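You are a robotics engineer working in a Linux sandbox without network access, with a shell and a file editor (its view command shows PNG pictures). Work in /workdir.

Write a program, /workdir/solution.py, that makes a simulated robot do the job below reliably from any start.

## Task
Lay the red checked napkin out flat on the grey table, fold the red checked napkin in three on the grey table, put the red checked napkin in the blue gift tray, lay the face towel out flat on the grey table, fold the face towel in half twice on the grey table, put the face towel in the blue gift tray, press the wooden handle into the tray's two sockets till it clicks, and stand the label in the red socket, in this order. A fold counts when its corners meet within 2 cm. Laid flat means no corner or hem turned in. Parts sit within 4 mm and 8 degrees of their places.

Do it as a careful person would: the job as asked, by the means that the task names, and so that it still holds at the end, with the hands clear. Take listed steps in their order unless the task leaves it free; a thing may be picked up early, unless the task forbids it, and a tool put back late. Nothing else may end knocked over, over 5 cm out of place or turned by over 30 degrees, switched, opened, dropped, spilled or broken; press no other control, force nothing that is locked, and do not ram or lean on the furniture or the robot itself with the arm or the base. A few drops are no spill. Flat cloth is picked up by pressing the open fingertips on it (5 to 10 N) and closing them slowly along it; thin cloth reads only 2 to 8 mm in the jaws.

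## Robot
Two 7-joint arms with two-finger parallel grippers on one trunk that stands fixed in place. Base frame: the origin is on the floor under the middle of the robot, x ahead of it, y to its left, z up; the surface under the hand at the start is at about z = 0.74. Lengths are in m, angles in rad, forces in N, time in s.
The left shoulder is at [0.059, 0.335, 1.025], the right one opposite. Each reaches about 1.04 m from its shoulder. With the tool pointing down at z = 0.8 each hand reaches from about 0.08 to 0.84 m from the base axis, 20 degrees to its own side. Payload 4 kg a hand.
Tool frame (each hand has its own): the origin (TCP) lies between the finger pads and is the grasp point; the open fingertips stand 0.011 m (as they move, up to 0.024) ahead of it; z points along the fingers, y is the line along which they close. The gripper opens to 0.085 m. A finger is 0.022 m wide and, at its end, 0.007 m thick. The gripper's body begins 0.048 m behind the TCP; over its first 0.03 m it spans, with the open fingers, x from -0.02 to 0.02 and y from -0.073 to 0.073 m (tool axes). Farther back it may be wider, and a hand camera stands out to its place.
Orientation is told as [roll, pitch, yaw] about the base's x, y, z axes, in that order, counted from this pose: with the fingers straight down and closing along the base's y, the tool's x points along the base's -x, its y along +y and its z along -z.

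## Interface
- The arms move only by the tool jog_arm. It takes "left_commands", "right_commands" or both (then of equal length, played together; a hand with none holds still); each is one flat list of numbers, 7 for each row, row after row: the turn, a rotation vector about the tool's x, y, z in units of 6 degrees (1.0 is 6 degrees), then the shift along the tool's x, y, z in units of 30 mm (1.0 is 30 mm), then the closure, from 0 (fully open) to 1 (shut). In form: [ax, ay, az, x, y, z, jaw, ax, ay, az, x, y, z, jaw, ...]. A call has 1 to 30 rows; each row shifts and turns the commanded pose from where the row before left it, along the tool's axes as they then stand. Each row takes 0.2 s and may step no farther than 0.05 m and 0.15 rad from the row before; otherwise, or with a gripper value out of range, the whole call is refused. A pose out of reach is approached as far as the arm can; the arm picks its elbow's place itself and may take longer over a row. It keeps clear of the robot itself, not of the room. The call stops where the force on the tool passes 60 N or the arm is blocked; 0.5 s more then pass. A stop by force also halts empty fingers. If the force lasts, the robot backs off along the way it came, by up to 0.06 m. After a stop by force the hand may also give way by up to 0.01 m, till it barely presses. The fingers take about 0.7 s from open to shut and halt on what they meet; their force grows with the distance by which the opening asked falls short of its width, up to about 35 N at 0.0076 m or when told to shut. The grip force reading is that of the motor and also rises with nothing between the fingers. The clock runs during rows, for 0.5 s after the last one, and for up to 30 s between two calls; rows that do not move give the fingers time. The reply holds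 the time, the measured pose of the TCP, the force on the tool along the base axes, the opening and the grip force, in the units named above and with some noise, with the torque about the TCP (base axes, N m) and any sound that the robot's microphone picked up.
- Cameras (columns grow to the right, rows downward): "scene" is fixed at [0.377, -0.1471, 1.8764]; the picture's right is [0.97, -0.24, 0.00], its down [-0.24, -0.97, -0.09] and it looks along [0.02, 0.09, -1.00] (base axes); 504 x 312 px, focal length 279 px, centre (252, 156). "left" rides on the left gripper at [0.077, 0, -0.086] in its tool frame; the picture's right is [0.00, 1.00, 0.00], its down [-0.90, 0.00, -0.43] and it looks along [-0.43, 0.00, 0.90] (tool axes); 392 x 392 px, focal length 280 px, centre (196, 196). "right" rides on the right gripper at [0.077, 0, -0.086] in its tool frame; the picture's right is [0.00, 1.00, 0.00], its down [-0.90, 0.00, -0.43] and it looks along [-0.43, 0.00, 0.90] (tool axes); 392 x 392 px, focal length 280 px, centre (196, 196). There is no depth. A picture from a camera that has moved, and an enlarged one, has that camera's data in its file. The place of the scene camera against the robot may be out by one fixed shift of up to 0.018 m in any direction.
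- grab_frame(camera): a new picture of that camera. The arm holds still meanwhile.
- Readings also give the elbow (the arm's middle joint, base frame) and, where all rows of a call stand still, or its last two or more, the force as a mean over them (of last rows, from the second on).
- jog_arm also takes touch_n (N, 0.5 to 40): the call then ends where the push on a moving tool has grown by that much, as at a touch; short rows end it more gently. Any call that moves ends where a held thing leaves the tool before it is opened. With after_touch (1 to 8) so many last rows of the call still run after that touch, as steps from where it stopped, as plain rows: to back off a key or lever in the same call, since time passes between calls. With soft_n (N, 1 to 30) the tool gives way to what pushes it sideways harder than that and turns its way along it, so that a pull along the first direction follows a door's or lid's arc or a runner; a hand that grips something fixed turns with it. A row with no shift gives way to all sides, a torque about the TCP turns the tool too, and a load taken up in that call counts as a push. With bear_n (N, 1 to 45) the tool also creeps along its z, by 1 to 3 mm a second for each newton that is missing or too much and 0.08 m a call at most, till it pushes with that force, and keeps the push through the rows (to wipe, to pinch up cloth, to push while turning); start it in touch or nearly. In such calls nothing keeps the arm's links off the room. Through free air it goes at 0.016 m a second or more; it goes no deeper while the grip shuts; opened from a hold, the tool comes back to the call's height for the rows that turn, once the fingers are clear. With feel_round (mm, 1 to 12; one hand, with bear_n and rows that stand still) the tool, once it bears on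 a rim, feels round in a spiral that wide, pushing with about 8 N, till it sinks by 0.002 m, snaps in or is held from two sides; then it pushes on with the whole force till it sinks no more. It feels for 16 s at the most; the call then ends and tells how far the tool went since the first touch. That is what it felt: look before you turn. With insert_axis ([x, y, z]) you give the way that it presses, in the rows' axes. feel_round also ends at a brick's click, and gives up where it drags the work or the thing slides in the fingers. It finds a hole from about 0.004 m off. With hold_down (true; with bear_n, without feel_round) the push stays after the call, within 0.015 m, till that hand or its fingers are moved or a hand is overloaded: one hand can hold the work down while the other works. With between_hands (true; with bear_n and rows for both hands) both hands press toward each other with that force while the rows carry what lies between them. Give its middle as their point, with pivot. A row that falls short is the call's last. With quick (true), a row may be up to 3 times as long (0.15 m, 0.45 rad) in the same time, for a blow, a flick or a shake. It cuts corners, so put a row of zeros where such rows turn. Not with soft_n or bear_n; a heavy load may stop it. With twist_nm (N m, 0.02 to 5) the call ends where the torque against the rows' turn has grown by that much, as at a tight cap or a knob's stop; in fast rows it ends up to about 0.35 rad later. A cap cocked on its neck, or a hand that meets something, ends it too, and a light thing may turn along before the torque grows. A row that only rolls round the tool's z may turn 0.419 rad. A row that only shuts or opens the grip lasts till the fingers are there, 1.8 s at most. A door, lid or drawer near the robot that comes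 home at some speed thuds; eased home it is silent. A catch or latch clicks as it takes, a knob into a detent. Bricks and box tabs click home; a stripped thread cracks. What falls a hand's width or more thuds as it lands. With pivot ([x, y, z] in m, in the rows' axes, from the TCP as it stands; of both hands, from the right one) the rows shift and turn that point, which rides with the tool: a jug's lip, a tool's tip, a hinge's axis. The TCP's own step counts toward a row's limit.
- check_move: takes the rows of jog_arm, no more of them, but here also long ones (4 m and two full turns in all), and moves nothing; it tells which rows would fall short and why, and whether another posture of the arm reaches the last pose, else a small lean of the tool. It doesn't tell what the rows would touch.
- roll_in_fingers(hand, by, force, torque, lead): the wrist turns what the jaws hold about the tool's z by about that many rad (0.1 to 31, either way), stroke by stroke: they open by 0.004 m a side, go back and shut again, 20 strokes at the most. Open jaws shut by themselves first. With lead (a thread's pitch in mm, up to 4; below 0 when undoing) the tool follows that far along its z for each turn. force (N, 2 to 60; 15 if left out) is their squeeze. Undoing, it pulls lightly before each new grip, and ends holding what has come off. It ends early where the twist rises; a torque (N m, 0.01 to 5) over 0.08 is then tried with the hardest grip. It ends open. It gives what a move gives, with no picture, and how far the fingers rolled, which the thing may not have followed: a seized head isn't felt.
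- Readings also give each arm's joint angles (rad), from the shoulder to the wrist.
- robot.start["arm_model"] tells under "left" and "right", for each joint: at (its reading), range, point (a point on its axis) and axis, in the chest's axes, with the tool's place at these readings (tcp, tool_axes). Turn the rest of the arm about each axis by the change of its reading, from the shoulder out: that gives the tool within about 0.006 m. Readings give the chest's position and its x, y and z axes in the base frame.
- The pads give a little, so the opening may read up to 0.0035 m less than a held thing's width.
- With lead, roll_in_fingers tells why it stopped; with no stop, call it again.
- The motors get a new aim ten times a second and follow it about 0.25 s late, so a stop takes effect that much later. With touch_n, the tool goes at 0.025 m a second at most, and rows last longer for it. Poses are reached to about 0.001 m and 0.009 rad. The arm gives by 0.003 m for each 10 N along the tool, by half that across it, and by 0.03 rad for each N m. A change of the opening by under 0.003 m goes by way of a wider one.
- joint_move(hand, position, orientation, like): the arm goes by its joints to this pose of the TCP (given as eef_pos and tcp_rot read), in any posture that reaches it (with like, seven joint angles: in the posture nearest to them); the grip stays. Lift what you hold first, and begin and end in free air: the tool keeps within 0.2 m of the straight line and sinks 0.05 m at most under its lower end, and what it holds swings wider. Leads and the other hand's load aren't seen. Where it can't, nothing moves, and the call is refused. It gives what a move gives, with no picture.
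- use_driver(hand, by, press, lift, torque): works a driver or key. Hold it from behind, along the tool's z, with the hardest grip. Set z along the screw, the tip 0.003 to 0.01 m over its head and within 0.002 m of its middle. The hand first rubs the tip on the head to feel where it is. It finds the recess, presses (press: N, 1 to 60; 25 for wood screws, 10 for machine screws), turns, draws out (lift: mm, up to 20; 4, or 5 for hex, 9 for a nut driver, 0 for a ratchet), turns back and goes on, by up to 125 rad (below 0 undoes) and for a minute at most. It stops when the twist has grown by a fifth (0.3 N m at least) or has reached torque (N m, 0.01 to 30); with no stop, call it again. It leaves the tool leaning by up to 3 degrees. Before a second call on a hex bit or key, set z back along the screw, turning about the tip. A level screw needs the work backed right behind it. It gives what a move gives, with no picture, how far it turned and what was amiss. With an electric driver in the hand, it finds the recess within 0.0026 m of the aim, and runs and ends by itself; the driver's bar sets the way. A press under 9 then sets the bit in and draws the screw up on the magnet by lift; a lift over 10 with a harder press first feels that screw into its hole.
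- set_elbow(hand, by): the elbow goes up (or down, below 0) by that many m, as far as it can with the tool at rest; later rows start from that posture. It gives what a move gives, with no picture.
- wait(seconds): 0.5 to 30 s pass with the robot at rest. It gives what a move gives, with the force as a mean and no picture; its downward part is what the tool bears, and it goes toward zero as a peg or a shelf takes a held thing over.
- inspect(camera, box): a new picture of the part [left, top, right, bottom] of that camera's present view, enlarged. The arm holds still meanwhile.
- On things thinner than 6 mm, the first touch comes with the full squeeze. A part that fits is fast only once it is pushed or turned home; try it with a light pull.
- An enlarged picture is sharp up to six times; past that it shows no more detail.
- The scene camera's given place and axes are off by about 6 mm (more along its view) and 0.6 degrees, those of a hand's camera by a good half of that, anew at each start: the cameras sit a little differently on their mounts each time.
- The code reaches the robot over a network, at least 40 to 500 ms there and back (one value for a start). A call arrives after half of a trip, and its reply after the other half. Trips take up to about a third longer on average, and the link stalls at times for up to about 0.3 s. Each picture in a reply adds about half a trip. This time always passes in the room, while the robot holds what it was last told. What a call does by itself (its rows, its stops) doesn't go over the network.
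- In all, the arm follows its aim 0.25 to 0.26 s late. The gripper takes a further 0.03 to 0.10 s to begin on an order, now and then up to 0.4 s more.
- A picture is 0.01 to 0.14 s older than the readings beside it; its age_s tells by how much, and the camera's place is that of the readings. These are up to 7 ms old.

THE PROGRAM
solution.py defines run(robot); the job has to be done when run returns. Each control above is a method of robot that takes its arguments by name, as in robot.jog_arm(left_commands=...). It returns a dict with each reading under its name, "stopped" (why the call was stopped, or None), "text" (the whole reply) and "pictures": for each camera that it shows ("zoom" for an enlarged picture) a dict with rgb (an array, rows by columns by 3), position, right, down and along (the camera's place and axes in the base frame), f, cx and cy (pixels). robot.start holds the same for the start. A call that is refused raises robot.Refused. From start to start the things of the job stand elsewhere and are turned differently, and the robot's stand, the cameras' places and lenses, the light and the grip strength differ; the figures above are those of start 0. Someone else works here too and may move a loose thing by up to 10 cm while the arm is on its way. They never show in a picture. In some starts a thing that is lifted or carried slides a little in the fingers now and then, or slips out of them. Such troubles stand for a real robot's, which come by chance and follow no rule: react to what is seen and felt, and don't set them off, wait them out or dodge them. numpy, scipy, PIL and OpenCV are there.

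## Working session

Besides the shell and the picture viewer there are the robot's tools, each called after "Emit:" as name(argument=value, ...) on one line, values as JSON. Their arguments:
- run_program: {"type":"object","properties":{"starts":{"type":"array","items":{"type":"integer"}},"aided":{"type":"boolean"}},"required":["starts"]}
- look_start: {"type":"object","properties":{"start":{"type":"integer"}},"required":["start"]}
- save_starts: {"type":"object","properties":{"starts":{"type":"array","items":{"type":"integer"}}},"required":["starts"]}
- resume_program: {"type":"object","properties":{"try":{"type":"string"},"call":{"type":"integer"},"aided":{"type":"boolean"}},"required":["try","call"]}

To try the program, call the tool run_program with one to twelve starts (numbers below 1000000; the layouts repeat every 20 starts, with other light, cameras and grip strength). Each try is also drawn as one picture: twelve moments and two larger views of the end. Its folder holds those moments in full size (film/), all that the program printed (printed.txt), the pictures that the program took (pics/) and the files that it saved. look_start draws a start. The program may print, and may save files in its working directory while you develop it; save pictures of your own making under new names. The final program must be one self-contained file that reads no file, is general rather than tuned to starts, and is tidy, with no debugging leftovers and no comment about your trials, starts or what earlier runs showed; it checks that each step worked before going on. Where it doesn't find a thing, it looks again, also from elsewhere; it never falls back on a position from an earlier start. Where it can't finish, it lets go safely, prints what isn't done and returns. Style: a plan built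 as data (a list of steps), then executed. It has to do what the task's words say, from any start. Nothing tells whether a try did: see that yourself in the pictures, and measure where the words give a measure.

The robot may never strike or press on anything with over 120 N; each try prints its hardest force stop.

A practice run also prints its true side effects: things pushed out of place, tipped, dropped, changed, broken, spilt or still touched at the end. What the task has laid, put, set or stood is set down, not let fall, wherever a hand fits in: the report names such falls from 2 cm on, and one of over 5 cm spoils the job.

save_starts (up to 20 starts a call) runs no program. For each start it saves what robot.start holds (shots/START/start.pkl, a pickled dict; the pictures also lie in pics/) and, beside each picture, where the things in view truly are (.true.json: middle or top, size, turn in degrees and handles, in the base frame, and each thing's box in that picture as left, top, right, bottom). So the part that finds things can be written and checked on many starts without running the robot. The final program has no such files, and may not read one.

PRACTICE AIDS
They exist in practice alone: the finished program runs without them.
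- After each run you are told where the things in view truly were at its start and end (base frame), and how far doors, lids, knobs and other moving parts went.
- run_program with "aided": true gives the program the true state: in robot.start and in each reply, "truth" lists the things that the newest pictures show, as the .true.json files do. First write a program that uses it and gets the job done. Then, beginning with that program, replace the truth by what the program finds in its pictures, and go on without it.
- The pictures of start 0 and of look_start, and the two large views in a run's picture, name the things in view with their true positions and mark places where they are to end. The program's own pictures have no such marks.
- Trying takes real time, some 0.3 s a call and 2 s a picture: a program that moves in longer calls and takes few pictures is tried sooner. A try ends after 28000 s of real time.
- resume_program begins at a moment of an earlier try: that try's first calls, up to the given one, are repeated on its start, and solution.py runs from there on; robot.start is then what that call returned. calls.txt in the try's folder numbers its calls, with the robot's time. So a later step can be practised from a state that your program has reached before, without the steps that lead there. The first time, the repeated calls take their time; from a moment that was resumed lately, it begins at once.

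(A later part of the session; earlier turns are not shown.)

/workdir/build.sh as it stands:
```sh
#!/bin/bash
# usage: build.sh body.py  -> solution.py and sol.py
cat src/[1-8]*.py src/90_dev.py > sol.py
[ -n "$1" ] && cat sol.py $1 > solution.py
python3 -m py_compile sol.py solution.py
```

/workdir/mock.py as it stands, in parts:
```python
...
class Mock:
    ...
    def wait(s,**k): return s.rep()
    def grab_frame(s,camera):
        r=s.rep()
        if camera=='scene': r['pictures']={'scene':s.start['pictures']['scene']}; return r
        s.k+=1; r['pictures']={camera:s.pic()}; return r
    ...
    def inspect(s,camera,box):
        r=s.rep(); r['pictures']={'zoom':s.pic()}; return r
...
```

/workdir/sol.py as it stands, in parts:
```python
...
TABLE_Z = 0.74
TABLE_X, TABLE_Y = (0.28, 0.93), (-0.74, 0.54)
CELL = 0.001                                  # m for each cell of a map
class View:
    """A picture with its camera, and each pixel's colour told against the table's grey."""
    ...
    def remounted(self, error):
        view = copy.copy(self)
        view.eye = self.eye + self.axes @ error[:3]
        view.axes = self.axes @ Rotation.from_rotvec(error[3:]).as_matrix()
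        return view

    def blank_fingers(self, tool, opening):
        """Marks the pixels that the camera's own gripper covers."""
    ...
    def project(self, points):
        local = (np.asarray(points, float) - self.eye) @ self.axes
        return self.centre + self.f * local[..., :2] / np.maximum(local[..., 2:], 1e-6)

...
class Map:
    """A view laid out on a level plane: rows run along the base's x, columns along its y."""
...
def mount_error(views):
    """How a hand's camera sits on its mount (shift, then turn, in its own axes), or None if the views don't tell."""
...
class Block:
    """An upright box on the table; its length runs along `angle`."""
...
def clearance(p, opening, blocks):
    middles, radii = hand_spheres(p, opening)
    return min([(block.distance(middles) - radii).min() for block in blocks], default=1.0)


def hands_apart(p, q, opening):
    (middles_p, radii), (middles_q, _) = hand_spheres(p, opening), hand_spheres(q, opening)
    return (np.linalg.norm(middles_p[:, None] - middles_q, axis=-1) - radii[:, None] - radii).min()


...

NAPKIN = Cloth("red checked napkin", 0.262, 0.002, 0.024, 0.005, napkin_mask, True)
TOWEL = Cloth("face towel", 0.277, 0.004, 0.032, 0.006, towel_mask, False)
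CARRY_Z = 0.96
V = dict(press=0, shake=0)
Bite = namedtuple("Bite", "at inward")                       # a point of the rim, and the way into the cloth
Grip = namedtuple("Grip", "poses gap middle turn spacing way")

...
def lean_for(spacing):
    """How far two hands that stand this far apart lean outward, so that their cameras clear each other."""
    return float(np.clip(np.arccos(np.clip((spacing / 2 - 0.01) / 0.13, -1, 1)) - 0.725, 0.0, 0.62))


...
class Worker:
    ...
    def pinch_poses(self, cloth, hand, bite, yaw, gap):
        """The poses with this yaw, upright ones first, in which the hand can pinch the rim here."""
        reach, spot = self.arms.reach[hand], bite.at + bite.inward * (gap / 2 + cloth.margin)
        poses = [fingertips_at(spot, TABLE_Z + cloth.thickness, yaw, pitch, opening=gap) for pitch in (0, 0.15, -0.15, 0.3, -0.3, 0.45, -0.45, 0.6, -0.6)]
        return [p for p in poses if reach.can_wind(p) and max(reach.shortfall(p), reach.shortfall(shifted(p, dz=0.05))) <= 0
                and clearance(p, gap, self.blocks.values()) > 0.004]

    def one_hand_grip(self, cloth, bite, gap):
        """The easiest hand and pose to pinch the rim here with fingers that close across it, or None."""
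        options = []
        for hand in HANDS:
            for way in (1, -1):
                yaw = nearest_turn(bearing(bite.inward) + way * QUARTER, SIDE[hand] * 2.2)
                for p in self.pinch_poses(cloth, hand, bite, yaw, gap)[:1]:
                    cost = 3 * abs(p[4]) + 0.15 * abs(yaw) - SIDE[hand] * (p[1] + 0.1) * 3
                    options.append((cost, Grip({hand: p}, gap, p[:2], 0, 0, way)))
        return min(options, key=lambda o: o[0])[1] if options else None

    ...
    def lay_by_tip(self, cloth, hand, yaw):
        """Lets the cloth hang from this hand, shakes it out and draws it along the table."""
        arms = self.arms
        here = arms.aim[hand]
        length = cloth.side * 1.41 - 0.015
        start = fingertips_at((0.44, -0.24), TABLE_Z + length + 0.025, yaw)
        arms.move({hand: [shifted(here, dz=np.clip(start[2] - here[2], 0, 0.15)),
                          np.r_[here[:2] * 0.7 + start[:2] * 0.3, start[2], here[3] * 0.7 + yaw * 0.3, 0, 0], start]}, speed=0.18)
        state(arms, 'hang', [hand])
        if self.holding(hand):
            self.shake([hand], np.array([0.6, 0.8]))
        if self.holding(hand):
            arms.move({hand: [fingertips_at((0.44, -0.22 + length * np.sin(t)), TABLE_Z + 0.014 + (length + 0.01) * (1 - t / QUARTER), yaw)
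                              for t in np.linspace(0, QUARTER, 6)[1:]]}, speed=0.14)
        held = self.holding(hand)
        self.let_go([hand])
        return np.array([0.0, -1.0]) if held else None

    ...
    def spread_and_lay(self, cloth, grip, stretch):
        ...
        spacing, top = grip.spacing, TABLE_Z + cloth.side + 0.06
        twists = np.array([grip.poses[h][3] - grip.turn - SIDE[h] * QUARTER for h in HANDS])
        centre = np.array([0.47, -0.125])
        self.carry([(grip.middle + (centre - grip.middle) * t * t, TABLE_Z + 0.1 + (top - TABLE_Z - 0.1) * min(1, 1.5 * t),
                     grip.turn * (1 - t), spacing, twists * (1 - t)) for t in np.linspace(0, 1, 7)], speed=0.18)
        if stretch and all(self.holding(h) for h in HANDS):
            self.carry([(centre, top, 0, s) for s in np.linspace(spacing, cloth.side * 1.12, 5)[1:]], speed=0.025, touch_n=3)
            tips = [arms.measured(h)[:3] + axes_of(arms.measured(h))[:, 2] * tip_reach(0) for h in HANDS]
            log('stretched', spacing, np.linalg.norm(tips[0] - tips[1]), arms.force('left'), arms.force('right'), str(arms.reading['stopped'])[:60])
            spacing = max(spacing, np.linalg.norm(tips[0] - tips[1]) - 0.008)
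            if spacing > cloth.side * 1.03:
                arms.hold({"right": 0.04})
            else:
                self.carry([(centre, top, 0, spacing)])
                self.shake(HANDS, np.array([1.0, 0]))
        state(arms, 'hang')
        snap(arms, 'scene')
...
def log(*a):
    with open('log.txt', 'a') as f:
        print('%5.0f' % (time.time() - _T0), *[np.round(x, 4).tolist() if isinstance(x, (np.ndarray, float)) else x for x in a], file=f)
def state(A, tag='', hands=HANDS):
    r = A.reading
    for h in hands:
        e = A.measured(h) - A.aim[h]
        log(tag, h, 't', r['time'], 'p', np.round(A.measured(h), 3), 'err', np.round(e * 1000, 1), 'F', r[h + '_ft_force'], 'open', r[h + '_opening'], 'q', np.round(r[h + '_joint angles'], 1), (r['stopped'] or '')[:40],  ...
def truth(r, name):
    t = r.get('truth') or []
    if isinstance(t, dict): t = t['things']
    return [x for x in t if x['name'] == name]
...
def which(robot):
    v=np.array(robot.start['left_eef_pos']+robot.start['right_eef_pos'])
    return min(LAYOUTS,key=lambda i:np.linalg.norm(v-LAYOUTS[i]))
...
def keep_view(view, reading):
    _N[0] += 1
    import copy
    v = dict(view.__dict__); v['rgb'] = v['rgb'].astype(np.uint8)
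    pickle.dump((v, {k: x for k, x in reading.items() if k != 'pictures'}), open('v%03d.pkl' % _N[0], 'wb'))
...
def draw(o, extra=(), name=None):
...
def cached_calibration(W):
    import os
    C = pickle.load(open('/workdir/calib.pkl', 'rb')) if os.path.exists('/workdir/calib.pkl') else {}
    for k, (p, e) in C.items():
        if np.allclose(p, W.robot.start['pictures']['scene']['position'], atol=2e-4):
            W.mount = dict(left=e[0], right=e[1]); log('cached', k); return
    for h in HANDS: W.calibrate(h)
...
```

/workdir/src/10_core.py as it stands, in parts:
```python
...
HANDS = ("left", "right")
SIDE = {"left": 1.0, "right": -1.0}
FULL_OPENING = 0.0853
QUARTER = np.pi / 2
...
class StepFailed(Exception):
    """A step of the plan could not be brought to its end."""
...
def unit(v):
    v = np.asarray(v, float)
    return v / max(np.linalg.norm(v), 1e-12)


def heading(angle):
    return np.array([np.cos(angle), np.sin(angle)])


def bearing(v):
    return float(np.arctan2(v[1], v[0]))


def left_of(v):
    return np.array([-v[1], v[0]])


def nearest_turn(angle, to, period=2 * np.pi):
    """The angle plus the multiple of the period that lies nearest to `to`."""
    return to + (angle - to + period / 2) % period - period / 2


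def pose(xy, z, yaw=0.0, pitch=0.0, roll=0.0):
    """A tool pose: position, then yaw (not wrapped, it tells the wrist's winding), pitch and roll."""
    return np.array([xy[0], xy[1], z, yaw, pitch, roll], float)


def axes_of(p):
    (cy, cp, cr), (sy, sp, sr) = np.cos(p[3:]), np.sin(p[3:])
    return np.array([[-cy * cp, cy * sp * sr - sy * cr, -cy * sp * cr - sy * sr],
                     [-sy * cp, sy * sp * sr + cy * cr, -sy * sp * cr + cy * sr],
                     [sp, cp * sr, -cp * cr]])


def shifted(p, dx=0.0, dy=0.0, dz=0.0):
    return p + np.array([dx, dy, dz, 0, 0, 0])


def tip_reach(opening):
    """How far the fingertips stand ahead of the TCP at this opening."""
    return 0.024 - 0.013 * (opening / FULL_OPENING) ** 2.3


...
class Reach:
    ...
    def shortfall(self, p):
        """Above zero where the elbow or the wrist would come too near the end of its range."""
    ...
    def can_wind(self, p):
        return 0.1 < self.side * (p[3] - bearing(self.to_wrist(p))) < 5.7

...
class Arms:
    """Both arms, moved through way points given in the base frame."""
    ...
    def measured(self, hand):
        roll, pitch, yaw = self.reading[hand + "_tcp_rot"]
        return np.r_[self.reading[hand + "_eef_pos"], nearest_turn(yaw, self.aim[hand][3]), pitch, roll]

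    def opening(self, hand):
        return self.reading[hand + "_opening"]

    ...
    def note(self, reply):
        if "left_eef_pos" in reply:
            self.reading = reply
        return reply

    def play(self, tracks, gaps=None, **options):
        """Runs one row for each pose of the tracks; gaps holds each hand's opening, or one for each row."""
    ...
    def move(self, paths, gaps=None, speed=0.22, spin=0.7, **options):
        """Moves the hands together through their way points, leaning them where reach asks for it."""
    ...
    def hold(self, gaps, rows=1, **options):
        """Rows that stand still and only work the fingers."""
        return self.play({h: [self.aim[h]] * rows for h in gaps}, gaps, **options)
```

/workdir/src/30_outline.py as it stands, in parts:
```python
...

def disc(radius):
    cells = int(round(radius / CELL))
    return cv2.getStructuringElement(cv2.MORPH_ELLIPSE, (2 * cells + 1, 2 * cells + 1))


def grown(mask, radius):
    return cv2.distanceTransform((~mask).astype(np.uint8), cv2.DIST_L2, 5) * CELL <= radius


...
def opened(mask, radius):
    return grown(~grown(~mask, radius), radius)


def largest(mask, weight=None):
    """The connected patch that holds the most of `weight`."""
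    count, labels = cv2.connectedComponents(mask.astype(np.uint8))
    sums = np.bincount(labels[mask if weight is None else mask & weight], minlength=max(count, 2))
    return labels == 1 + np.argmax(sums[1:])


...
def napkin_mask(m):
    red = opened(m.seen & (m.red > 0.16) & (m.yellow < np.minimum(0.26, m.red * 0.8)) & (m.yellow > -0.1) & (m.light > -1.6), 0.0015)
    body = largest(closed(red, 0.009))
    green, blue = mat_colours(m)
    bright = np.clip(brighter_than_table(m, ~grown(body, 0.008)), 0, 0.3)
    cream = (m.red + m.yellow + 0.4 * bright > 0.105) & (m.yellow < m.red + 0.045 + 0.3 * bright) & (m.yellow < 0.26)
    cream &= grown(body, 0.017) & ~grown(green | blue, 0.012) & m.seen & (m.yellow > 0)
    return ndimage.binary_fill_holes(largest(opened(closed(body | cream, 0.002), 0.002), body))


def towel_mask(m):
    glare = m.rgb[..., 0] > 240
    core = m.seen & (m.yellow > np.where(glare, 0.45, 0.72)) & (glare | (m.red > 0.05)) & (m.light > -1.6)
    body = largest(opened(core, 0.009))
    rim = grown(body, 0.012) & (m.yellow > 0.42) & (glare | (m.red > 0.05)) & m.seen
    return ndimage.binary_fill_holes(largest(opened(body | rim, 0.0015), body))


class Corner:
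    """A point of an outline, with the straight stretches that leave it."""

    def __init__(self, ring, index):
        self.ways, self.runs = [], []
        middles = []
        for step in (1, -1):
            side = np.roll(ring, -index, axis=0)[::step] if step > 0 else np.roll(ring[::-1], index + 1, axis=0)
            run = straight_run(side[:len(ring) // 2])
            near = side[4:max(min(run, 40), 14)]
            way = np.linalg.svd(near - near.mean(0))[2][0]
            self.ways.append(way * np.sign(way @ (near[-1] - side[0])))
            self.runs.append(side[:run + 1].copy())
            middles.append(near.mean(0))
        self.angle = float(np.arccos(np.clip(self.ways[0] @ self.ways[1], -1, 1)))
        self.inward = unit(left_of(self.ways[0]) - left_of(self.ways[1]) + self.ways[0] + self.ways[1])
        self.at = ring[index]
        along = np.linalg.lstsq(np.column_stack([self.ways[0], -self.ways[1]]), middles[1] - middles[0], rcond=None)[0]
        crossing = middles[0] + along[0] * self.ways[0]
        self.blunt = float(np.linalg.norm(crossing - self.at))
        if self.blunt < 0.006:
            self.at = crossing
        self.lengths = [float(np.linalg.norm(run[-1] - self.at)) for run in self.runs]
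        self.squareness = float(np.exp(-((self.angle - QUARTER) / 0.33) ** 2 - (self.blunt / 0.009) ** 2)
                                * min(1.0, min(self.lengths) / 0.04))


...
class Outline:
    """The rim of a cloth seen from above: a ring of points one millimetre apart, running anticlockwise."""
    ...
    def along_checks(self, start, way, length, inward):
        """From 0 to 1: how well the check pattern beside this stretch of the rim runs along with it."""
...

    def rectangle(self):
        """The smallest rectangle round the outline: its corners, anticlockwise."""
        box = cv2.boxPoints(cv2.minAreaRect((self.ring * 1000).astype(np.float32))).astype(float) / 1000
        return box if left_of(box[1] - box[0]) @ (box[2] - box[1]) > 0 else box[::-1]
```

```bash
cd /workdir && mkdir -p old && cp -r src old/src_014 && python3 - <<'E'
s=open('src/30_outline.py').read()
s=s.replace('''    cream = (m.red + m.yellow + 0.4 * bright > 0.105) & (m.yellow < m.red + 0.045 + 0.3 * bright) & (m.yellow < 0.26)
''','''    cream = (m.red + m.yellow + 0.4 * bright > 0.105) & (m.yellow < m.red + 0.4 * bright - 0.01) & (m.yellow < 0.26)
''')
a=s.index('def towel_mask'); b=s.index('class Corner')
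s=s[:a]+'''def towel_mask(m):
    yellow = m.seen & (m.yellow > 0.42) & (m.red > -0.02) & (m.light > -1.6)
    body = largest(opened(yellow & (m.red < 0.38 * m.yellow), 0.009))
    return ndimage.binary_fill_holes(largest(opened(grown(body, 0.006) & yellow, 0.0015), body))


'''+s[b:]
a=s.index('    def rectangle')
s=s[:a]+'''    def edges(self):
        """The four sides of the rectangle that fits the outline best, anticlockwise."""
        box = cv2.boxPoints(cv2.minAreaRect((self.ring * 1000).astype(np.float32))).astype(float) / 1000
        if left_of(box[1] - box[0]) @ (box[2] - box[1]) < 0:
            box = box[::-1]
        lines = []
        for a, b in zip(box, np.roll(box, -1, axis=0)):
            way, length = unit(b - a), np.linalg.norm(b - a)
            along, depth = (self.ring - a) @ way, (self.ring - a) @ left_of(way)
            inner = (along > 0.12 * length) & (along < 0.88 * length)
            near = inner & (depth < np.median(depth[inner]))
            slope, offset = 0.0, np.median(depth[near])
            for reach in (0.012, 0.006, 0.003):
                fits = near & (np.abs(depth - offset - slope * along) < reach)
                if fits.sum() > 20:
                    slope, offset = np.polyfit(along[fits], depth[fits], 1)
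            lines.append((a + offset * left_of(way), unit(way + np.clip(slope, -0.3, 0.3) * left_of(way))))
        corners = [p + u * np.linalg.solve(np.column_stack([u, -v]), q - p)[0] for (p, u), (q, v) in zip(lines, lines[-1:] + lines)]
        return [Edge(a, b, self.ring) for a, b in zip(corners, corners[1:] + corners)]

    def edge(self, outward):
        return min(self.edges(), key=lambda e: e.inward @ outward)


class Edge:
    """A side of a cloth that lies as a rectangle; `fault` tells how far the rim strays from it."""

    def __init__(self, a, b, ring):
        self.ends, self.middle = (a, b), (a + b) / 2
        self.length, self.way = float(np.linalg.norm(b - a)), unit(b - a)
        self.inward = left_of(self.way)
        points = np.linspace(a, b, 60)
        self.fault = float(np.linalg.norm(points[:, None] - ring, axis=-1).min(1).max())

    def bites(self, inset):
        return [Bite(self.ends[0] + self.way * inset, self.inward), Bite(self.ends[1] - self.way * inset, self.inward)]
'''
s=s.replace('''def disc(radius):
    cells = int(round(radius / CELL))
    return cv2.getStructuringElement(cv2.MORPH_ELLIPSE, (2 * cells + 1, 2 * cells + 1))
''','''Bite = namedtuple("Bite", "at inward")        # a point of the rim, and the way into the cloth
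''')
open('src/30_outline.py','w').write(s)
E
cat > src/45_worker.py <<'E'


# ------------------------------------------------------------ hands and eyes

CARRY_Z = 0.96


def fingertips_at(xy, z, yaw, pitch=0.0, roll=0.0, opening=0.0):
    """The tool pose that puts the middle between the fingertips over this point, and their lowest edge at z."""
    p = pose(xy, z, yaw, pitch, roll)
    axes = axes_of(p)
    p[:3] -= axes[:, 2] * tip_reach(opening)
    p[2] += 0.006 * abs(axes[2, 0]) + (opening / 2 + 0.005) * abs(axes[2, 1])
    return p


def tips_of(p, opening=0.0):
    return p[:3] + axes_of(p)[:, 2] * tip_reach(opening)


def camera_over(xy, z, yaw=0.0, pitch=0.0, roll=0.0):
    """The tool pose at this height whose camera has this spot of the table in the clear middle of its picture."""
    p = pose(xy, z, yaw, pitch, roll)
    eye, ray = axes_of(p) @ [0.077, 0, -0.086], axes_of(p) @ [-0.24, 0, 0.97]
    return shifted(p, *-(eye + ray * (TABLE_Z - z - eye[2]) / ray[2])[:2])


def other(hand):
    return HANDS[1 - HANDS.index(hand)]


class Worker:
    """The robot with its calibrated cameras, and what it knows of the things that stand on the table."""

    def __init__(self, robot):
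        self.arms = Arms(robot)
        self.robot = robot
        self.mount = {h: np.zeros(6) for h in HANDS}
        self.blocks = {}

    def picture(self, hand, box=None):
        arms = self.arms
        if box is None:
            picture = arms.note(self.robot.grab_frame(camera=hand))["pictures"][hand]
        else:
            picture = arms.note(self.robot.inspect(camera=hand, box=[int(v) for v in box]))["pictures"]["zoom"]
        view = View(picture).remounted(self.mount[hand])
        view.blank_fingers(arms.measured(hand), arms.opening(hand))
        keep_view(view, arms.reading)
        return view

    def parked(self, hand):
        return pose((0.42, 0.40), 1.08, 0.8, 0.1) if hand == "left" else pose((0.42, -0.45), 1.08, -0.8, 0.1)

    def go(self, paths, gaps=None):
        """Moves these hands through their way points, while the other hand makes room."""
        paths = {h: np.atleast_2d(p) for h, p in paths.items()}
        count = len(next(iter(paths.values())))
        return self.arms.move({h: paths.get(h, [self.parked(h)] * count) for h in HANDS}, gaps)

    def calibrate(self, hand):
        side, views = SIDE[hand], []
        middle = np.array([0.46, 0.13 + 0.06 * side])
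        for dx, dy, z, yaw, pitch in ((0, -0.12, 1.05, 0.1, 0), (0, 0.1, 1.03, 0.1, 0), (0, 0, 0.96, 0.1, -0.3), (0.1, 0, 1.0, 1.57, 0.5),
                                      (-0.08, 0, 1.0, 1.57, 0.5), (0, 0, 0.96, 3.14, 0.6), (0, 0.1, 1.03, 3.14, 0), (0, -0.12, 1.05, 3.14, 0)):
            self.go({hand: camera_over(middle + [dx, dy], z, yaw * side, pitch)})
            self.robot.wait(seconds=0.5)
            views.append(self.picture(hand))
        error = mount_error(views)
        if error is not None:
            self.mount[hand] += error
E
cat > src/50_cloth.py <<'E'


# ------------------------------------------------------------ cloth handling

Pinch = namedtuple("Pinch", "gap margin force tilt")      # margin: from the rim to the outer finger's pad
Cloth = namedtuple("Cloth", "name side thickness pinch mask checked")
Grip = namedtuple("Grip", "poses bites pinch")

NAPKIN = Cloth("red checked napkin", 0.263, 0.002, Pinch(0.024, 0.009, 7, 0), napkin_mask, True)
TOWEL = Cloth("face towel", 0.277, 0.004, Pinch(0.03, 0.009, 7, 0), towel_mask, False)
PRESS = Pinch(0.012, 0.012, 4, 0)
AHEAD, LEFT = np.array([1.0, 0.0]), np.array([0.0, 1.0])
V = dict(press=1, shake=0, follow=1, steps=4)


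def lean_for(spacing):
    """How far two hands that stand this far apart lean outward, so that their cameras clear each other."""
    return float(np.clip(np.arccos(np.clip((spacing / 2 - 0.01) / 0.13, -1, 1)) - 0.725, 0.0, 0.62))


def side_by_side(middle, z, turn, spacing, twists=(0, 0)):
    """Poses for two hands that lean away from each other; their fingers close along `turn`."""
    poses = {}
    for hand, twist in zip(HANDS, twists):
        lean = lean_for(spacing)
        pitch, roll = np.arctan(np.tan(lean) * np.cos(twist)), np.arcsin(np.sin(lean) * np.sin(twist))
        poses[hand] = fingertips_at(middle + SIDE[hand] * spacing / 2 * heading(turn + QUARTER), z,
                                    turn + SIDE[hand] * QUARTER + twist, pitch, roll)
    return poses


def spot_of(bite, pinch):
    return bite.at + bite.inward * (pinch.gap / 2 + pinch.margin)


class ClothWork:
    """Finding, pinching, lifting and laying one cloth."""

    def __init__(self, worker, cloth):
        self.worker, self.arms, self.cloth = worker, worker.arms, cloth
        self.lane = -0.125                    # y of the middle of the free stretch of table
        self.at = None
        self.layers = 1

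    def outline_in(self, view, low, high):
        m = Map(view, TABLE_Z + self.cloth.thickness * self.layers, (max(low[0], 0.22), min(high[0], 0.86)), (low[1], high[1]))
        mask = self.cloth.mask(m)
        return Outline(m, mask) if mask.sum() * CELL ** 2 > 0.004 else None

    def look(self):
        worker = self.worker
        hand = "left" if self.at[1] > 0.04 else "right"
        for z in (1.1, 1.16, 1.2):
            worker.go({hand: camera_over(self.at, z)}, {h: FULL_OPENING for h in HANDS})
            view = worker.picture(hand)
            outline = self.outline_in(view, self.at - 0.36, self.at + 0.36)
            if outline is None:
                continue
            self.at = outline.middle
            if outline.whole or z == 1.2:
                pixels = view.project(np.c_[outline.ring, np.full(len(outline.ring), outline.map.z)])
                low, high = pixels.min(0) - 22, pixels.max(0) + 22
                half = min((high - low).max() / 2, 196)
                middle = np.clip((low + high) / 2, half, 392 - half)
                view = worker.picture(hand, [*(middle - half), *(middle + half)])
                outline = self.outline_in(view, outline.ring.min(0) - 0.045, outline.ring.max(0) + 0.045) or outline
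                log('area', outline.area, 'len', np.array([e.length for e in outline.edges()]), 'fault', np.array([e.fault for e in outline.edges()]), 'mid', outline.middle, outline.whole)
                return outline
        raise StepFailed("the %s is nowhere to be seen" % self.cloth.name)

    # Choosing how the hands stand.

    def pinch_poses(self, hand, bite, yaw, pinch):
        """The poses with this yaw, upright ones first, in which the hand can pinch the rim here."""
        reach, spot = self.arms.reach[hand], spot_of(bite, pinch)
        if spot[0] - pinch.gap / 2 < TABLE_X[0] + 0.008:
            return []
        z = TABLE_Z + self.cloth.thickness * (0 if pinch.tilt else self.layers)
        roll = pinch.tilt * np.sign(heading(yaw + QUARTER) @ bite.inward)
        poses = [fingertips_at(spot, z, yaw, pitch, roll, pinch.gap) for pitch in (0, 0.15, -0.15, 0.3, -0.3, 0.45, -0.45, 0.6, -0.6)]
        return [p for p in poses if reach.can_wind(p) and max(reach.shortfall(p), reach.shortfall(shifted(p, dz=0.05))) <= 0
                and clearance(p, pinch.gap, self.worker.blocks.values()) > 0.004]

    def all_pinch_poses(self, hand, bite, pinch):
        yaws = [nearest_turn(bearing(bite.inward) + way * QUARTER, SIDE[hand] * 2.2) for way in (1, -1)]
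        return [p for yaw in yaws for p in self.pinch_poses(hand, bite, yaw, pinch)]

    def one_hand_grip(self, bite, pinch, hands=HANDS):
        """The easiest hand and pose to pinch the rim here with fingers that close across it, or None."""
        options = [(3 * abs(p[4]) + 0.15 * abs(p[3]) - SIDE[h] * (p[1] + 0.1) * 3, Grip({h: p}, {h: bite}, pinch))
                   for h in hands for p in self.all_pinch_poses(h, bite, pinch)]
        return min(options, key=lambda o: o[0])[1] if options else None

    def steady_grip(self, bites, pinch, travel):
        """The easiest poses for two hands to pinch the rim at these places and go this far without turning, or None."""
        options = []
        for order in (bites, bites[::-1]):
            across = order[0].at - order[1].at
            if abs(nearest_turn(bearing(across) - QUARTER, 0)) > 1.95:
                continue
            choices = [[p for p in self.all_pinch_poses(h, b, pinch) if self.arms.reach[h].can_wind(shifted(p, *travel))]
                       for h, b in zip(HANDS, order)]
            for p, q in itertools.product(*choices):
                short = sum(max(0, self.arms.reach[h].shortfall(shifted(r, *travel, 0.03))) for h, r in zip(HANDS, (p, q)))
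                cost = abs(p[4]) + abs(q[4]) + 0.03 * (abs(p[3]) + abs(q[3])) + 8 * short + 0.2 * unit(across)[0]
                options.append((cost, Grip(dict(left=p, right=q), dict(zip(HANDS, order)), pinch)))
        return next((g for _, g in sorted(options, key=lambda o: o[0]) if hands_apart(*g.poses.values(), pinch.gap) > 0.015), None)

    def lifting_grip(self, bites, pinch):
        """The easiest poses for two hands to pinch the rim at these places and bring it side by side, or None."""
        options = []
        for order, way in itertools.product((bites, bites[::-1]), (1, -1)):
            turn = nearest_turn(bearing(spot_of(order[0], pinch) - spot_of(order[1], pinch)) - QUARTER, 0)
            askew = [nearest_turn(bearing(-way * b.inward) - turn, 0) for b in order]
            if abs(turn) > 1.95:
                continue
            choices = [self.pinch_poses(h, b, turn + SIDE[h] * QUARTER + a, pinch) for h, b, a in zip(HANDS, order, askew)]
            for p, q in sorted(itertools.product(*choices), key=lambda pq: pq[0][4] ** 2 + pq[1][4] ** 2):
                if hands_apart(p, q, pinch.gap) > 0.015:
                    cost = abs(p[4]) + abs(q[4]) + 0.3 * abs(turn) + np.abs(askew).sum()
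                    options.append((cost, Grip(dict(left=p, right=q), dict(zip(HANDS, order)), pinch)))
                    break
        return min(options, key=lambda o: o[0])[1] if options else None

    # Taking hold and letting go.

    def holding(self, hand):
        return self.arms.gap[hand] < 0.001 and self.arms.opening(hand) > 0.0006

    def holders(self):
        return [h for h in HANDS if self.holding(h)]

    def press_on(self, poses, pinch):
        """Sets the open fingertips down from just above and presses them on the cloth."""
        self.arms.move({h: shifted(p, dz=-0.002) for h, p in poses.items()}, speed=0.02, touch_n=4)
        self.arms.hold({h: pinch.gap for h in poses}, 3, bear_n=pinch.force)
        state(self.arms, 'touch', list(poses))

    def come_over(self, grip):
        self.worker.go({h: [shifted(p, dz=max(CARRY_Z - p[2], 0.1)), shifted(p, dz=0.012)] for h, p in grip.poses.items()},
                       {h: grip.pinch.gap for h in grip.poses})

    def take(self, grip, tries=3):
        """Pinches the rim, the inner fingers standing still, and tells whether every hand holds it."""
        arms, pinch, poses = self.arms, grip.pinch, grip.poses
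        self.come_over(grip)
        for attempt in range(tries):
            log('pinch', tuple(pinch), V['steps'], V['follow'], attempt)
            self.press_on(poses, pinch)
            shares = np.r_[np.linspace(0, 1, V['steps'] + 1)[1:]]
            arms.play({h: [shifted(arms.aim[h], *(grip.bites[h].inward * pinch.gap / 2 * s * V['follow'])) for s in shares] for h in poses},
                      {h: pinch.gap * (1 - shares) for h in poses}, bear_n=pinch.force)
            state(arms, 'shut', list(poses))
            arms.move({h: shifted(arms.aim[h], *(grip.bites[h].inward * 0.003), 0.012) for h in poses}, speed=0.04)
            state(arms, 'lifted', list(poses))
            poses = {h: shifted(p, *(grip.bites[h].inward * 0.007)) for h, p in poses.items() if not self.holding(h)}
            if not poses or attempt == tries - 1:
                break
            pinch = pinch._replace(gap=pinch.gap + 0.004)
            arms.move({h: shifted(p, dz=0.012) for h, p in poses.items()}, {h: pinch.gap for h in poses})
        return not poses

    def let_go(self, hands):
        """Opens the fingers, rises and opens them fully, so that nothing clings to them."""
        arms = self.arms
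        arms.hold({h: max(0.04, arms.gap[h]) for h in hands})
        arms.move({h: shifted(arms.aim[h], dz=max(0.0, 0.93 - arms.aim[h][2])) for h in hands})
        arms.hold({h: FULL_OPENING for h in hands})

    def press_open(self, hands, gap):
        """Undoes the pinch: the fingertips press on the cloth again and spread it."""
        self.arms.hold({h: 0 for h in hands}, 3, bear_n=3)
        self.arms.hold({h: np.linspace(0, gap, 4)[1:] for h in hands}, 3)
        self.arms.move({h: shifted(self.arms.aim[h], dz=0.02) for h in hands})
        self.let_go(hands)
E
cat > src/52_spread.py <<'E'


class Spreading(ClothWork):
    """Turns a heap into a flat square, by taking it up at the best corners and hems that show and drawing it out."""

    def shake(self, hands, way):
        if V['shake']:
            self.arms.play({h: [shifted(self.arms.aim[h], *(way * d)) for d in (0.05, -0.05, 0.05, -0.05, 0.05, 0, 0, 0)] for h in hands}, quick=True)

    def lay_by_tip(self, hand, yaw):
        """Lets the cloth hang from this hand, shakes it out and draws it along the table."""
        arms, x, y = self.arms, 0.46, self.lane - 0.125
        here = arms.aim[hand]
        length = self.cloth.side * 1.41 - 0.025
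        start = fingertips_at((x, y), TABLE_Z + length + 0.025, yaw)
        arms.move({hand: [shifted(here, dz=np.clip(start[2] - here[2], 0, 0.15)),
                          np.r_[here[:2] * 0.7 + start[:2] * 0.3, start[2], here[3] * 0.7 + yaw * 0.3, 0, 0], start]}, speed=0.18)
        state(arms, 'hang', [hand])
        if self.holding(hand):
            self.shake([hand], np.array([0.6, 0.8]))
        if self.holding(hand):
            arms.move({hand: [fingertips_at((x, y + length * np.sin(t)), TABLE_Z + 0.014 + (length + 0.01) * (1 - t / QUARTER), yaw)
                              for t in np.linspace(0, QUARTER, 6)[1:]]}, speed=0.14)
        self.at = np.array([x, self.lane + 0.05])
        self.let_go([hand])
        return -LEFT

    def carry(self, stations, **options):
        poses = [side_by_side(np.array(s[0]), *s[1:]) for s in stations]
        return self.arms.move({h: [p[h] for p in poses] for h in HANDS}, **options)

    def lay_by_hem(self, grip, whole_hem):
        """Lifts the cloth by two points of its rim, pulls it taut and draws it out over the table."""
        arms, side = self.arms, self.cloth.side
        left, right = (tips_of(arms.aim[h])[:2] for h in HANDS)
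        middle, spacing = (left + right) / 2, np.linalg.norm(left - right)
        turn = nearest_turn(bearing(left - right) - QUARTER, 0)
        twists = np.array([arms.aim[h][3] - turn - SIDE[h] * QUARTER for h in HANDS])
        way = -np.sign(heading(turn + twists[0]) @ grip.bites["left"].inward)
        centre, top = np.array([0.49, self.lane]), TABLE_Z + side + 0.06
        self.carry([(middle + (centre - middle) * t * t, TABLE_Z + 0.1 + (top - TABLE_Z - 0.1) * min(1, 1.5 * t),
                     turn * (1 - t), spacing, twists * (1 - t)) for t in np.linspace(0, 1, 7)], speed=0.18)
        if not whole_hem and len(self.holders()) == 2:
            self.carry([(centre, top, 0, s) for s in np.linspace(spacing, side * 1.08, 5)[1:]], speed=0.025, touch_n=3)
            log('stretched', spacing, np.linalg.norm(tips_of(arms.measured("left")) - tips_of(arms.measured("right"))))
            spacing = max(spacing, np.linalg.norm(tips_of(arms.measured("left")) - tips_of(arms.measured("right"))) - 0.008)
            if spacing > side * 1.02:
                arms.hold({"right": 0.06})
            else:
                self.carry([(centre, top, 0, spacing)])
                self.shake(HANDS, AHEAD)
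        state(arms, 'hang')
        start, end = (0.34, 0.65) if way > 0 else (0.68, 0.36 if whole_hem else 0.385)
        if len(self.holders()) == 2:
            path = [(start + (end - start) * np.sin(t), 0.02 + (side - 0.01) * (1 - t / QUARTER)) for t in np.linspace(0, QUARTER, 6)]
            path = [(start, top - TABLE_Z)] + path + [(end, self.cloth.thickness + 0.005)]
            self.carry([((x, self.lane), TABLE_Z + z, 0, spacing) for x, z in path], speed=0.13)
            state(arms, 'down')
        held = self.holders()
        if len(held) == 1 and arms.aim[held[0]][2] > TABLE_Z + 0.06:
            arms.move({other(held[0]): self.worker.parked(other(held[0]))}, {other(held[0]): FULL_OPENING})
            return self.lay_by_tip(held[0], 0.0)
        self.at = np.array([0.5, self.lane])
        if len(held) == 2 and V['press']:
            self.press_open(HANDS, grip.pinch.gap)
        else:
            self.let_go(HANDS)
        return -way * AHEAD

    def choices(self, outline, trail):
        """Ways to take the cloth up, the best first: (worth, bites, whether they hold a whole hem)."""
        side = self.cloth.side

        def hem(corner, k, length):
            inward = left_of(corner.ways[k]) * (1, -1)[k]
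            return outline.along_checks(corner.at, corner.ways[k], max(length, 0.02), inward) if self.cloth.checked else 0.85

        corners, found, trust = outline.corners, [], {}
        spread = np.clip((outline.area / side ** 2 - 0.3) / 0.15, 0, 1)
        for c in corners:
            lag = 0.1 if trail is None else (outline.ring @ trail).max() - c.at @ trail
            trust[c] = c.squareness * np.sqrt(hem(c, 0, min(c.lengths[0], 0.045)) * hem(c, 1, min(c.lengths[1], 0.045)))
            trust[c] = max(trust[c], 0.45) if lag < 0.01 else max(0.85 * trust[c], 0.1)
            sticks_out = (outline.middle - c.at) @ c.inward / side
            worth = 0.1 * trust[c] + 0.04 * sticks_out + 0.1 * max(0, 1 - lag / 0.05)
            found.append((worth * (1 - 0.8 * spread), [Bite(c.at, c.inward)], False))
        for c in corners:
            for k, (run, length) in enumerate(zip(c.runs, c.lengths)):
                if 0.11 < length < side + 0.02:
                    way = unit(run[-1] - c.at)
                    inward = left_of(way) * (1, -1)[k]
                    partner = max([trust[d] for d in corners if np.linalg.norm(d.at - run[-1]) < 0.02], default=0)
                    share = min(length / side, 1)
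                    worth = np.sqrt(trust[c] * hem(c, k, length)) * (0.1 + 0.6 * share + 0.5 * partner * share ** 4)
                    found.append((worth, [Bite(c.at + way * d, inward) for d in (0.015, length - 0.015)], share > 0.96))
        for c, d in itertools.combinations(corners, 2):
            span = np.linalg.norm(c.at - d.at) / side
            if 0.42 < span < 1.03:
                found.append(((0.3 + 0.4 * span) * trust[c] * trust[d], [Bite(c.at, c.inward), Bite(d.at, d.inward)], False))
        return sorted((f for f in found if len(f[1]) == 1 or outline.area > 0.28 * side ** 2), key=lambda f: -f[0])

    def take_up_and_lay(self, outline, trail):
        """One round of unfolding. Tells on which side the cloth then trails."""
        pinch = V['pinch']() if 'pinch' in V else self.cloth.pinch
        for worth, bites, whole_hem in self.choices(outline, trail):
            grip = self.lifting_grip(bites, pinch) if len(bites) == 2 else self.one_hand_grip(bites[0], pinch)
            if grip is None:
                continue
            log('choice', worth, [np.round(b.at, 3).tolist() for b in bites], whole_hem)
            draw(outline, [b.at + b.inward * d for b in bites for d in (0, 0.02)], 'o')
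            if not self.take(grip):
                self.let_go(grip.poses)
                return trail
            if len(bites) == 2:
                return self.lay_by_hem(grip, whole_hem)
            (hand, p), = grip.poses.items()
            return self.lay_by_tip(hand, 0.0 if heading(p[3] + QUARTER) @ bites[0].inward < 0 else SIDE[hand] * np.pi)
        raise StepFailed("no hand can reach the rim of the " + self.cloth.name)

    def slide(self, edge, travel):
        """Draws the cloth over the table with fingertips pressed on one hem, which pulls out pleats and tucks."""
        arms, grip = self.arms, self.steady_grip(edge.bites(0.025), PRESS, travel)
        if grip is None:
            return
        self.come_over(grip)
        self.press_on(grip.poses, PRESS)
        arms.move({h: shifted(arms.aim[h], *(travel + 0.004 * unit(b.at - edge.middle))) for h, b in grip.bites.items()},
                  speed=0.05, bear_n=PRESS.force)
        state(arms, 'slid')
        arms.move({h: shifted(arms.aim[h], dz=0.12) for h in HANDS})
        self.at = self.at + travel

    def is_flat(self, outline):
        side = self.cloth.side
        return outline.area > 0.97 * side ** 2 and all(abs(e.length - side) < 0.008 and e.fault < 0.006 for e in outline.edges())

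    def spread(self, rounds=9):
        trail, just_laid = None, False
        for _ in range(rounds):
            outline = self.look()
            if self.is_flat(outline):
                draw(outline, [], 'o')
                return outline
            if just_laid and abs(trail[0]) > 0.5 and outline.area > 0.88 * self.cloth.side ** 2:
                edge = outline.edge(trail)
                draw(outline, [edge.middle], 'o')
                self.slide(edge, np.array([0.5 + 0.185 * trail[0] - edge.middle[0], 0]))
                just_laid = False
            else:
                trail = self.take_up_and_lay(outline, trail)
                just_laid = trail is not None
        raise StepFailed("the %s does not come to lie flat" % self.cloth.name)
E
cat > src/54_fold.py <<'E'


class Folding(Spreading):
    """Folds a flat cloth and brings it into the tray."""

    def fold_over(self, edge, reach, pinch, mode):
        """Carries this edge over the cloth and lays it down `reach` from where it was."""
        arms, inward = self.arms, edge.inward
        radius = reach / 2 - pinch.margin - pinch.gap
        grip = self.steady_grip(edge.bites(0.014), pinch, inward * 2 * radius)
        log('fold', edge.ends, reach, mode, grip and np.round(list(grip.poses.values()), 2).tolist())
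        if grip is None:
            return False
        if not self.take(grip):
            self.press_open(HANDS, pinch.gap)
            return False
        level = TABLE_Z + self.cloth.thickness * (self.layers + mode.get('adds', 1))
        paths = {}
        for hand, p in grip.poses.items():
            crease, back = grip.bites[hand].at + inward * (reach / 2 - mode.get('short', 0.002)), -np.sign(heading(p[3] + QUARTER) @ inward)
            paths[hand] = [fingertips_at(crease - inward * radius * np.cos(t), level + max(mode.get('z', 0.004), 0.7 * radius * np.sin(t)),
                                         p[3], p[4], back * mode.get('tilt', 0) * t / np.pi) for t in np.linspace(0, np.pi, 9)[1:]]
        arms.move(paths, speed=0.08)
        state(arms, 'down')
        arms.hold({h: mode.get('open', 0.05) for h in HANDS})
        if mode.get('sweep'):
            arms.move({h: shifted(arms.aim[h], *(inward * mode['sweep'])) for h in HANDS}, speed=0.05)
        arms.move({h: shifted(arms.aim[h], dz=0.12) for h in HANDS})
        self.layers += mode.get('adds', 1)
        return True
E
cat > body.py <<'E'
def set_blocks(W,r):
    for t in r['truth']['things'] if isinstance(r['truth'],dict) else r['truth']:
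        if t['name'] in ('trimmings holder','tray handle','label','gift tray','woven caddy'):
            W.blocks[t['name']]=Block(t['centre'],np.radians(t['yaw']),t['size'][0],t['size'][1],t['foot_top_z'][1])
def push_holder(W):
    A=W.arms
    H=truth(W.robot.start,'trimmings holder')[0]; c=np.array(H['centre'][:2]); a=np.radians(H['yaw'])+QUARTER
    goal=np.array([0.765,-0.11])
    at=lambda c,a,back,z=0.747: fingertips_at(c-heading(a)*(0.031+back),z,a,-0.5,0,FULL_OPENING)
    W.go({'right':[at(c,a,0.02,0.98),at(c,a,0.02)]})
    goal[1]=c[1]+np.clip(goal[1]-c[1],-0.3*(goal[0]-c[0]),0.3*(goal[0]-c[0]))
    A.move({'right':[at(c,a,0),at(goal,0,0)]},speed=0.06,spin=0.2); state(A,'pushed',['right'])
    A.move({'right':[at(goal,0,0.03),at(goal,0,0.08,0.95)]})
    W.blocks['woven caddy']=Block((0.84,0.39),QUARTER,0.22,0.12,0.85); set_blocks(W,W.robot.start)
    W.blocks['trimmings holder']=Block(goal,QUARTER,0.313,0.05,0.765); W.blocks['tray handle']=Block(goal,QUARTER,0.313,0.014,0.892); W.blocks.pop('label')
TESTS=[Pinch(0.035,0.01,7,0),Pinch(0.05,0.012,10,0),Pinch(0.045,-0.006,8,0),Pinch(0.045,-0.006,8,0.13),Pinch(0.045,-0.006,16,0.13),Pinch(0.04,0.01,20,0)]
def probe(F,bite,pinch,hand):
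    g=F.one_hand_grip(bite,pinch,[hand]); log('probe',tuple(pinch),V['follow'],g is not None)
    if g is None: return
    F.take(g,1); F.arms.move({hand:shifted(F.arms.aim[hand],dz=0.015)}); state(F.arms,'probed',[hand])
    o=other(hand); F.arms.move({o:camera_over(bite.at,0.9,SIDE[o]*QUARTER,0.7)}); F.worker.picture(o,[116,60,276,220])
    F.arms.move({hand:shifted(F.arms.aim[hand],*(-bite.inward*(0.003+pinch.gap/2*V['follow'])),-0.022),o:shifted(F.arms.aim[o],dz=0.15)},speed=0.12); F.press_open([hand],pinch.gap)
def seen(F):
    o=F.look(); draw(o,[],'o'); return o
@guarded
def run(robot):
    W=Worker(robot); A=W.arms; k=which(robot); rng=np.random.default_rng(k)
    cached_calibration(W); push_holder(W)
    towel=k<6; F=Folding(W,TOWEL if towel else NAPKIN); F.at=np.array((0.62,0.22) if towel else (0.42,0.22))
    V['shake']=0 if towel else k%2
    def pinch():
        V['steps']=int(rng.choice([3,6])); V['follow']=int(rng.choice([0,1]))
        return Pinch(float(rng.choice([0.021,0.027])),float(rng.choice([0.007,0.011])),float(rng.choice([6,10])),0)
    if not towel: V['pinch']=pinch
    o=F.spread(8 if towel else 11); V['steps']=4; V['follow']=1
    modes=[dict(),dict(open=0.02,sweep=0.045),dict(tilt=0.6),dict(z=0.015,open=0.06),dict(tilt=0.6,open=0.02,sweep=0.04)]
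    c=F.cloth
    if towel:
        F.fold_over(o.edge(AHEAD),c.side,c.pinch,modes[k%5]); o=seen(F)
        e=o.edge(-AHEAD)
        for i,t in enumerate((0.085,0,-0.085)):
            V['follow']=(k//3+i)%2
            probe(F,Bite(e.middle+LEFT*t,e.inward),TESTS[(k+2*i+(k>2))%6],'left' if t>=0 else 'right')
        o=seen(F); V['follow']=1
        F.fold_over(o.edge(LEFT),c.side,TESTS[k],dict(modes[k%5],adds=2)); o=seen(F)
    else:
        F.fold_over(o.edge(AHEAD),c.side*2/3,c.pinch,modes[k%5]); o=seen(F); F.layers=1
        F.fold_over(o.edge(-AHEAD),c.side*2/3,c.pinch,dict(modes[(k+2)%5],adds=2)); o=seen(F)
        for i,s in enumerate((1,-1)):
            e=o.edge(LEFT*s); probe(F,Bite(e.middle,e.inward),TESTS[(k+3*i)%6],'left' if s>0 else 'right')
        seen(F)
E
./build.sh body.py; python3 mock.py 1 runs/014_start1/v010.pkl; grep -v -E "touch|shut|lifted" /tmp/mock/log.txt | cut -c1-250 | tail -22;  python3 mock.py 11 runs/014_start11/v0{08,08,10,10,14,14,12,12,12,12}.pkl; grep -v -E "touch|shut|lifted" /tmp/mock/log.txt | cut -c1-220 | tail -32
```

```text
    0 pushed right t 0.0 p [0.729, -0.11, 0.76, -0.0, -0.5, 0.0] err [0.0, 0.0, 0.0, -0.0, -0.0, 0.0] F [-0.3, -0.1, 0.2] open 0.0853 q [-0.3, 0.3, -1.0, 1.6, 0.3, 1.4, 2.5]  
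    1 area 0.0786 len [0.2799, 0.2802, 0.2818, 0.2765] fault [0.0043, 0.0043, 0.004, 0.0018] mid [0.4889, -0.1228] True
    1 fold (array([ 0.63200278, -0.26311708]), array([0.6237812 , 0.01860424])) 0.277 {'open': 0.02, 'sweep': 0.045} [[0.6, 0.0, 0.77, 1.6, 0.0, 0.0], [0.61, -0.25, 0.77, -1.54, 0.0, -0.0]]
    1 pinch (0.03, 0.009, 7, 0) 4 1 0
    1 down left t 0.0 p [0.388, -0.002, 0.776, 1.6, -0.0, -0.0] err [-0.0, -0.1, -0.2, -0.0, -0.0, -0.0] F [-0.3, -0.4, -0.5] open 0.002 q [-0.0, 0.4, -0.7, 1.5, 0.2, 1.4, 2.4]  
    1 down right t 0.0 p [0.396, -0.256, 0.776, -1.542, -0.0, -0.0] err [-0.0, -0.0, 0.1, 0.0, -0.0, -0.0] F [-0.3, -0.1, 0.2] open 0.002 q [-0.3, 0.3, -1.0, 1.6, 0.3, 1.4, 2.5]  
    2 area 0.0779 len [0.2788, 0.2791, 0.2803, 0.2749] fault [0.0042, 0.0049, 0.0042, 0.0022] mid [0.489, -0.123] True
    2 probe (0.05, 0.012, 10, 0) 0 True
    2 pinch (0.05, 0.012, 10, 0) 4 0 0
    2 probed left t 0.0 p [0.39, -0.037, 0.793, 1.577, 0.0, -0.0] err [-0.0, -0.1, -0.1, 0.0, 0.0, 0.0] F [-0.3, -0.4, -0.5] open 0.002 q [-0.0, 0.4, -0.7, 1.5, 0.2, 1.4, 2.4]  
    2 probe (0.045, -0.006, 8, 0.13) 1 True
    2 pinch (0.045, -0.006, 8, 0.13) 4 1 0
    2 probed left t 0.0 p [0.39, -0.122, 0.789, 1.577, 0.0, -0.13] err [-0.0, -0.1, -0.1, 0.0, 0.0, 0.0] F [-0.3, -0.4, -0.5] open 0.002 q [-0.0, 0.4, -0.7, 1.5, 0.2, 1.4, 2.4]  
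    2 probe (0.04, 0.01, 20, 0) 0 True
    2 pinch (0.04, 0.01, 20, 0) 4 0 0
    2 probed right t 0.0 p [0.383, -0.207, 0.795, -1.565, -0.0, -0.0] err [-0.0, -0.0, 0.1, 0.0, 0.0, 0.0] F [-0.3, -0.1, 0.2] open 0.002 q [-0.3, 0.3, -1.0, 1.6, 0.3, 1.4, 2.5]  
    2 area 0.0779 len [0.2787, 0.2791, 0.2806, 0.2749] fault [0.004, 0.0047, 0.0042, 0.0023] mid [0.489, -0.1229] True
    2 fold (array([0.62434049, 0.0165424 ]), array([0.34946903, 0.01718941])) 0.277 {'open': 0.02, 'sweep': 0.045, 'adds': 2} [[0.36, -0.02, 0.77, -0.0, 0.0, -0.0], [0.61, -0.02, 0.77, -0.0, 0.0, -0.0]]
    2 pinch (0.05, 0.012, 10, 0) 4 1 0
    2 down left t 0.0 p [0.363, -0.196, 0.784, -0.002, -0.0, 0.0] err [-0.0, -0.1, -0.2, 0.0, -0.0, 0.0] F [-0.3, -0.4, -0.5] open 0.002 q [-0.0, 0.4, -0.7, 1.5, 0.2, 1.4, 2.4]  
    2 down right t 0.0 p [0.61, -0.196, 0.784, -0.002, 0.0, -0.0] err [-0.0, -0.0, 0.1, -0.0, 0.0, -0.0] F [-0.3, -0.1, 0.2] open 0.002 q [-0.3, 0.3, -1.0, 1.6, 0.3, 1.4, 2.5]  
    3 area 0.0752 len [0.2745, 0.2757, 0.27, 0.2737] fault [0.0045, 0.0043, 0.0016, 0.0038] mid [0.4865, -0.1221] True
CRASH <run_path>.StepFailed: the red checked napkin does not come to lie flat
    4 pinch (0.021, 0.011, 6.0, 0) 6 0 0
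    4 stretched 0.16 0.284
    4 hang left t 0.0 p [0.49, 0.017, 1.087, 1.571, -0.0, 0.0] err [-0.0, -0.1, -0.3, -0.0, -0.0, 0.0] F [-0.1, -0.7, -1.0] open 0.002 q [-0.1, 0.4, -0.6, 1.4, 0.2, 1.4, 2.7]  
    4 hang right t 0.0 p [0.49, -0.267, 1.087, -1.571, -0.0, 0.0] err [-0.1, -0.1, -0.2, -0.0, -0.0, 0.0] F [-0.7, -0.7, -0.7] open 0.06 q [-0.6, 0.6, -1.3, 1.5, 0.6, 1.5, 2.4]  
    4 hang left t 0.0 p [0.46, -0.25, 1.135, -0.0, -0.217, -0.315] err [-0.0, -0.1, -0.3, -0.0, -0.0, 0.0] F [-0.1, -0.7, -1.0] open 0.002 q [-0.1, 0.4, -0.6, 1.4, 0.2, 1.4, 2.7]  
    5 area 0.0316 len [0.1158, 0.1263, 0.1216, 0.1846] fault [0.0316, 0.0316, 0.0621, 0.0139] mid [0.408, -0.0022] True
    5 choice 0.2104 [[0.498, 0.002], [0.425, 0.145]] False
    5 pinch (0.021, 0.011, 6.0, 0) 6 1 0
    5 stretched 0.1602 0.284
    5 hang left t 0.0 p [0.49, 0.017, 1.087, 1.571, -0.0, 0.0] err [-0.0, -0.1, -0.3, -0.0, -0.0, 0.0] F [-0.1, -0.7, -1.0] open 0.002 q [-0.1, 0.4, -0.6, 1.4, 0.2, 1.4, 2.7]  
    5 hang right t 0.0 p [0.49, -0.267, 1.087, -1.571, -0.0, 0.0] err [-0.1, -0.1, -0.2, -0.0, -0.0, 0.0] F [-0.7, -0.7, -0.7] open 0.06 q [-0.6, 0.6, -1.3, 1.5, 0.6, 1.5, 2.4]  
    5 hang left t 0.0 p [0.46, -0.25, 1.135, -0.0, -0.217, -0.315] err [-0.0, -0.1, -0.3, -0.0, -0.0, 0.0] F [-0.1, -0.7, -1.0] open 0.002 q [-0.1, 0.4, -0.6, 1.4, 0.2, 1.4, 2.7]  
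    5 area 0.0619 len [0.2555, 0.2379, 0.2526, 0.2641] fault [0.0355, 0.0355, 0.0054, 0.0054] mid [0.4786, -0.1431] True
    5 choice 0.9947 [[0.352, -0.26], [0.367, -0.03]] True
    5 pinch (0.021, 0.011, 6.0, 0) 3 1 0
    5 hang left t 0.0 p [0.49, -0.01, 1.087, 1.571, -0.0, -0.0] err [-0.0, -0.1, -0.3, 0.0, -0.0, -0.0] F [-0.1, -0.7, -1.0] open 0.002 q [-0.1, 0.4, -0.6, 1.4, 0.2, 1.4, 2.7]  
    5 hang right t 0.0 p [0.49, -0.24, 1.087, -1.571, 0.0, -0.0] err [-0.1, -0.1, -0.2, 0.0, 0.0, -0.0] F [-0.7, -0.7, -0.7] open 0.002 q [-0.6, 0.6, -1.3, 1.5, 0.6, 1.5, 2.4]  
    5 down left t 0.0 p [0.36, -0.01, 0.771, 1.571, -0.0, -0.0] err [-0.0, -0.1, -0.3, 0.0, -0.0, -0.0] F [-0.1, -0.7, -1.0] open 0.002 q [-0.1, 0.4, -0.6, 1.4, 0.2, 1.4, 2.7]  
    5 down right t 0.0 p [0.36, -0.24, 0.771, -1.571, 0.0, -0.0] err [-0.1, -0.1, -0.2, 0.0, 0.0, -0.0] F [-0.7, -0.7, -0.7] open 0.002 q [-0.6, 0.6, -1.3, 1.5, 0.6, 1.5, 2.4]  
    6 area 0.0619 len [0.2555, 0.238, 0.2526, 0.2642] fault [0.0355, 0.0355, 0.0054, 0.0054] mid [0.4786, -0.1431] True
    6 slid left t 0.0 p [0.672, -0.051, 0.764, 4.665, -0.016, 0.029] err [-0.0, -0.1, -0.3, 0.0, 0.0, 0.0] F [-0.1, -0.7, -1.0] open 0.012 q [-0.1, 0.4, -0.6, 1.4, 0.2, 1.4, 2.7]  
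    6 slid right t 0.0 p [0.662, -0.247, 0.764, -1.618, 0.0, 0.0] err [-0.1, -0.1, -0.2, 0.0, 0.0, 0.0] F [-0.7, -0.7, -0.7] open 0.012 q [-0.6, 0.6, -1.3, 1.5, 0.6, 1.5, 2.4]  
    6 Traceback (most recent call last):
  File "/workdir/solution.py", line 1023, in run
    try: f(robot)
         ~^^^^^^^
  File "/workdir/solution.py", line 1074, in run
    o=F.spread(8 if towel else 11); V['steps']=4; V['follow']=1
  File "/workdir/solution.py", line 937, in spread
    raise StepFailed("the %s does not come to lie flat" % self.cloth.name)
<run_path>.StepFailed: the red checked napkin does not come to lie flat
```

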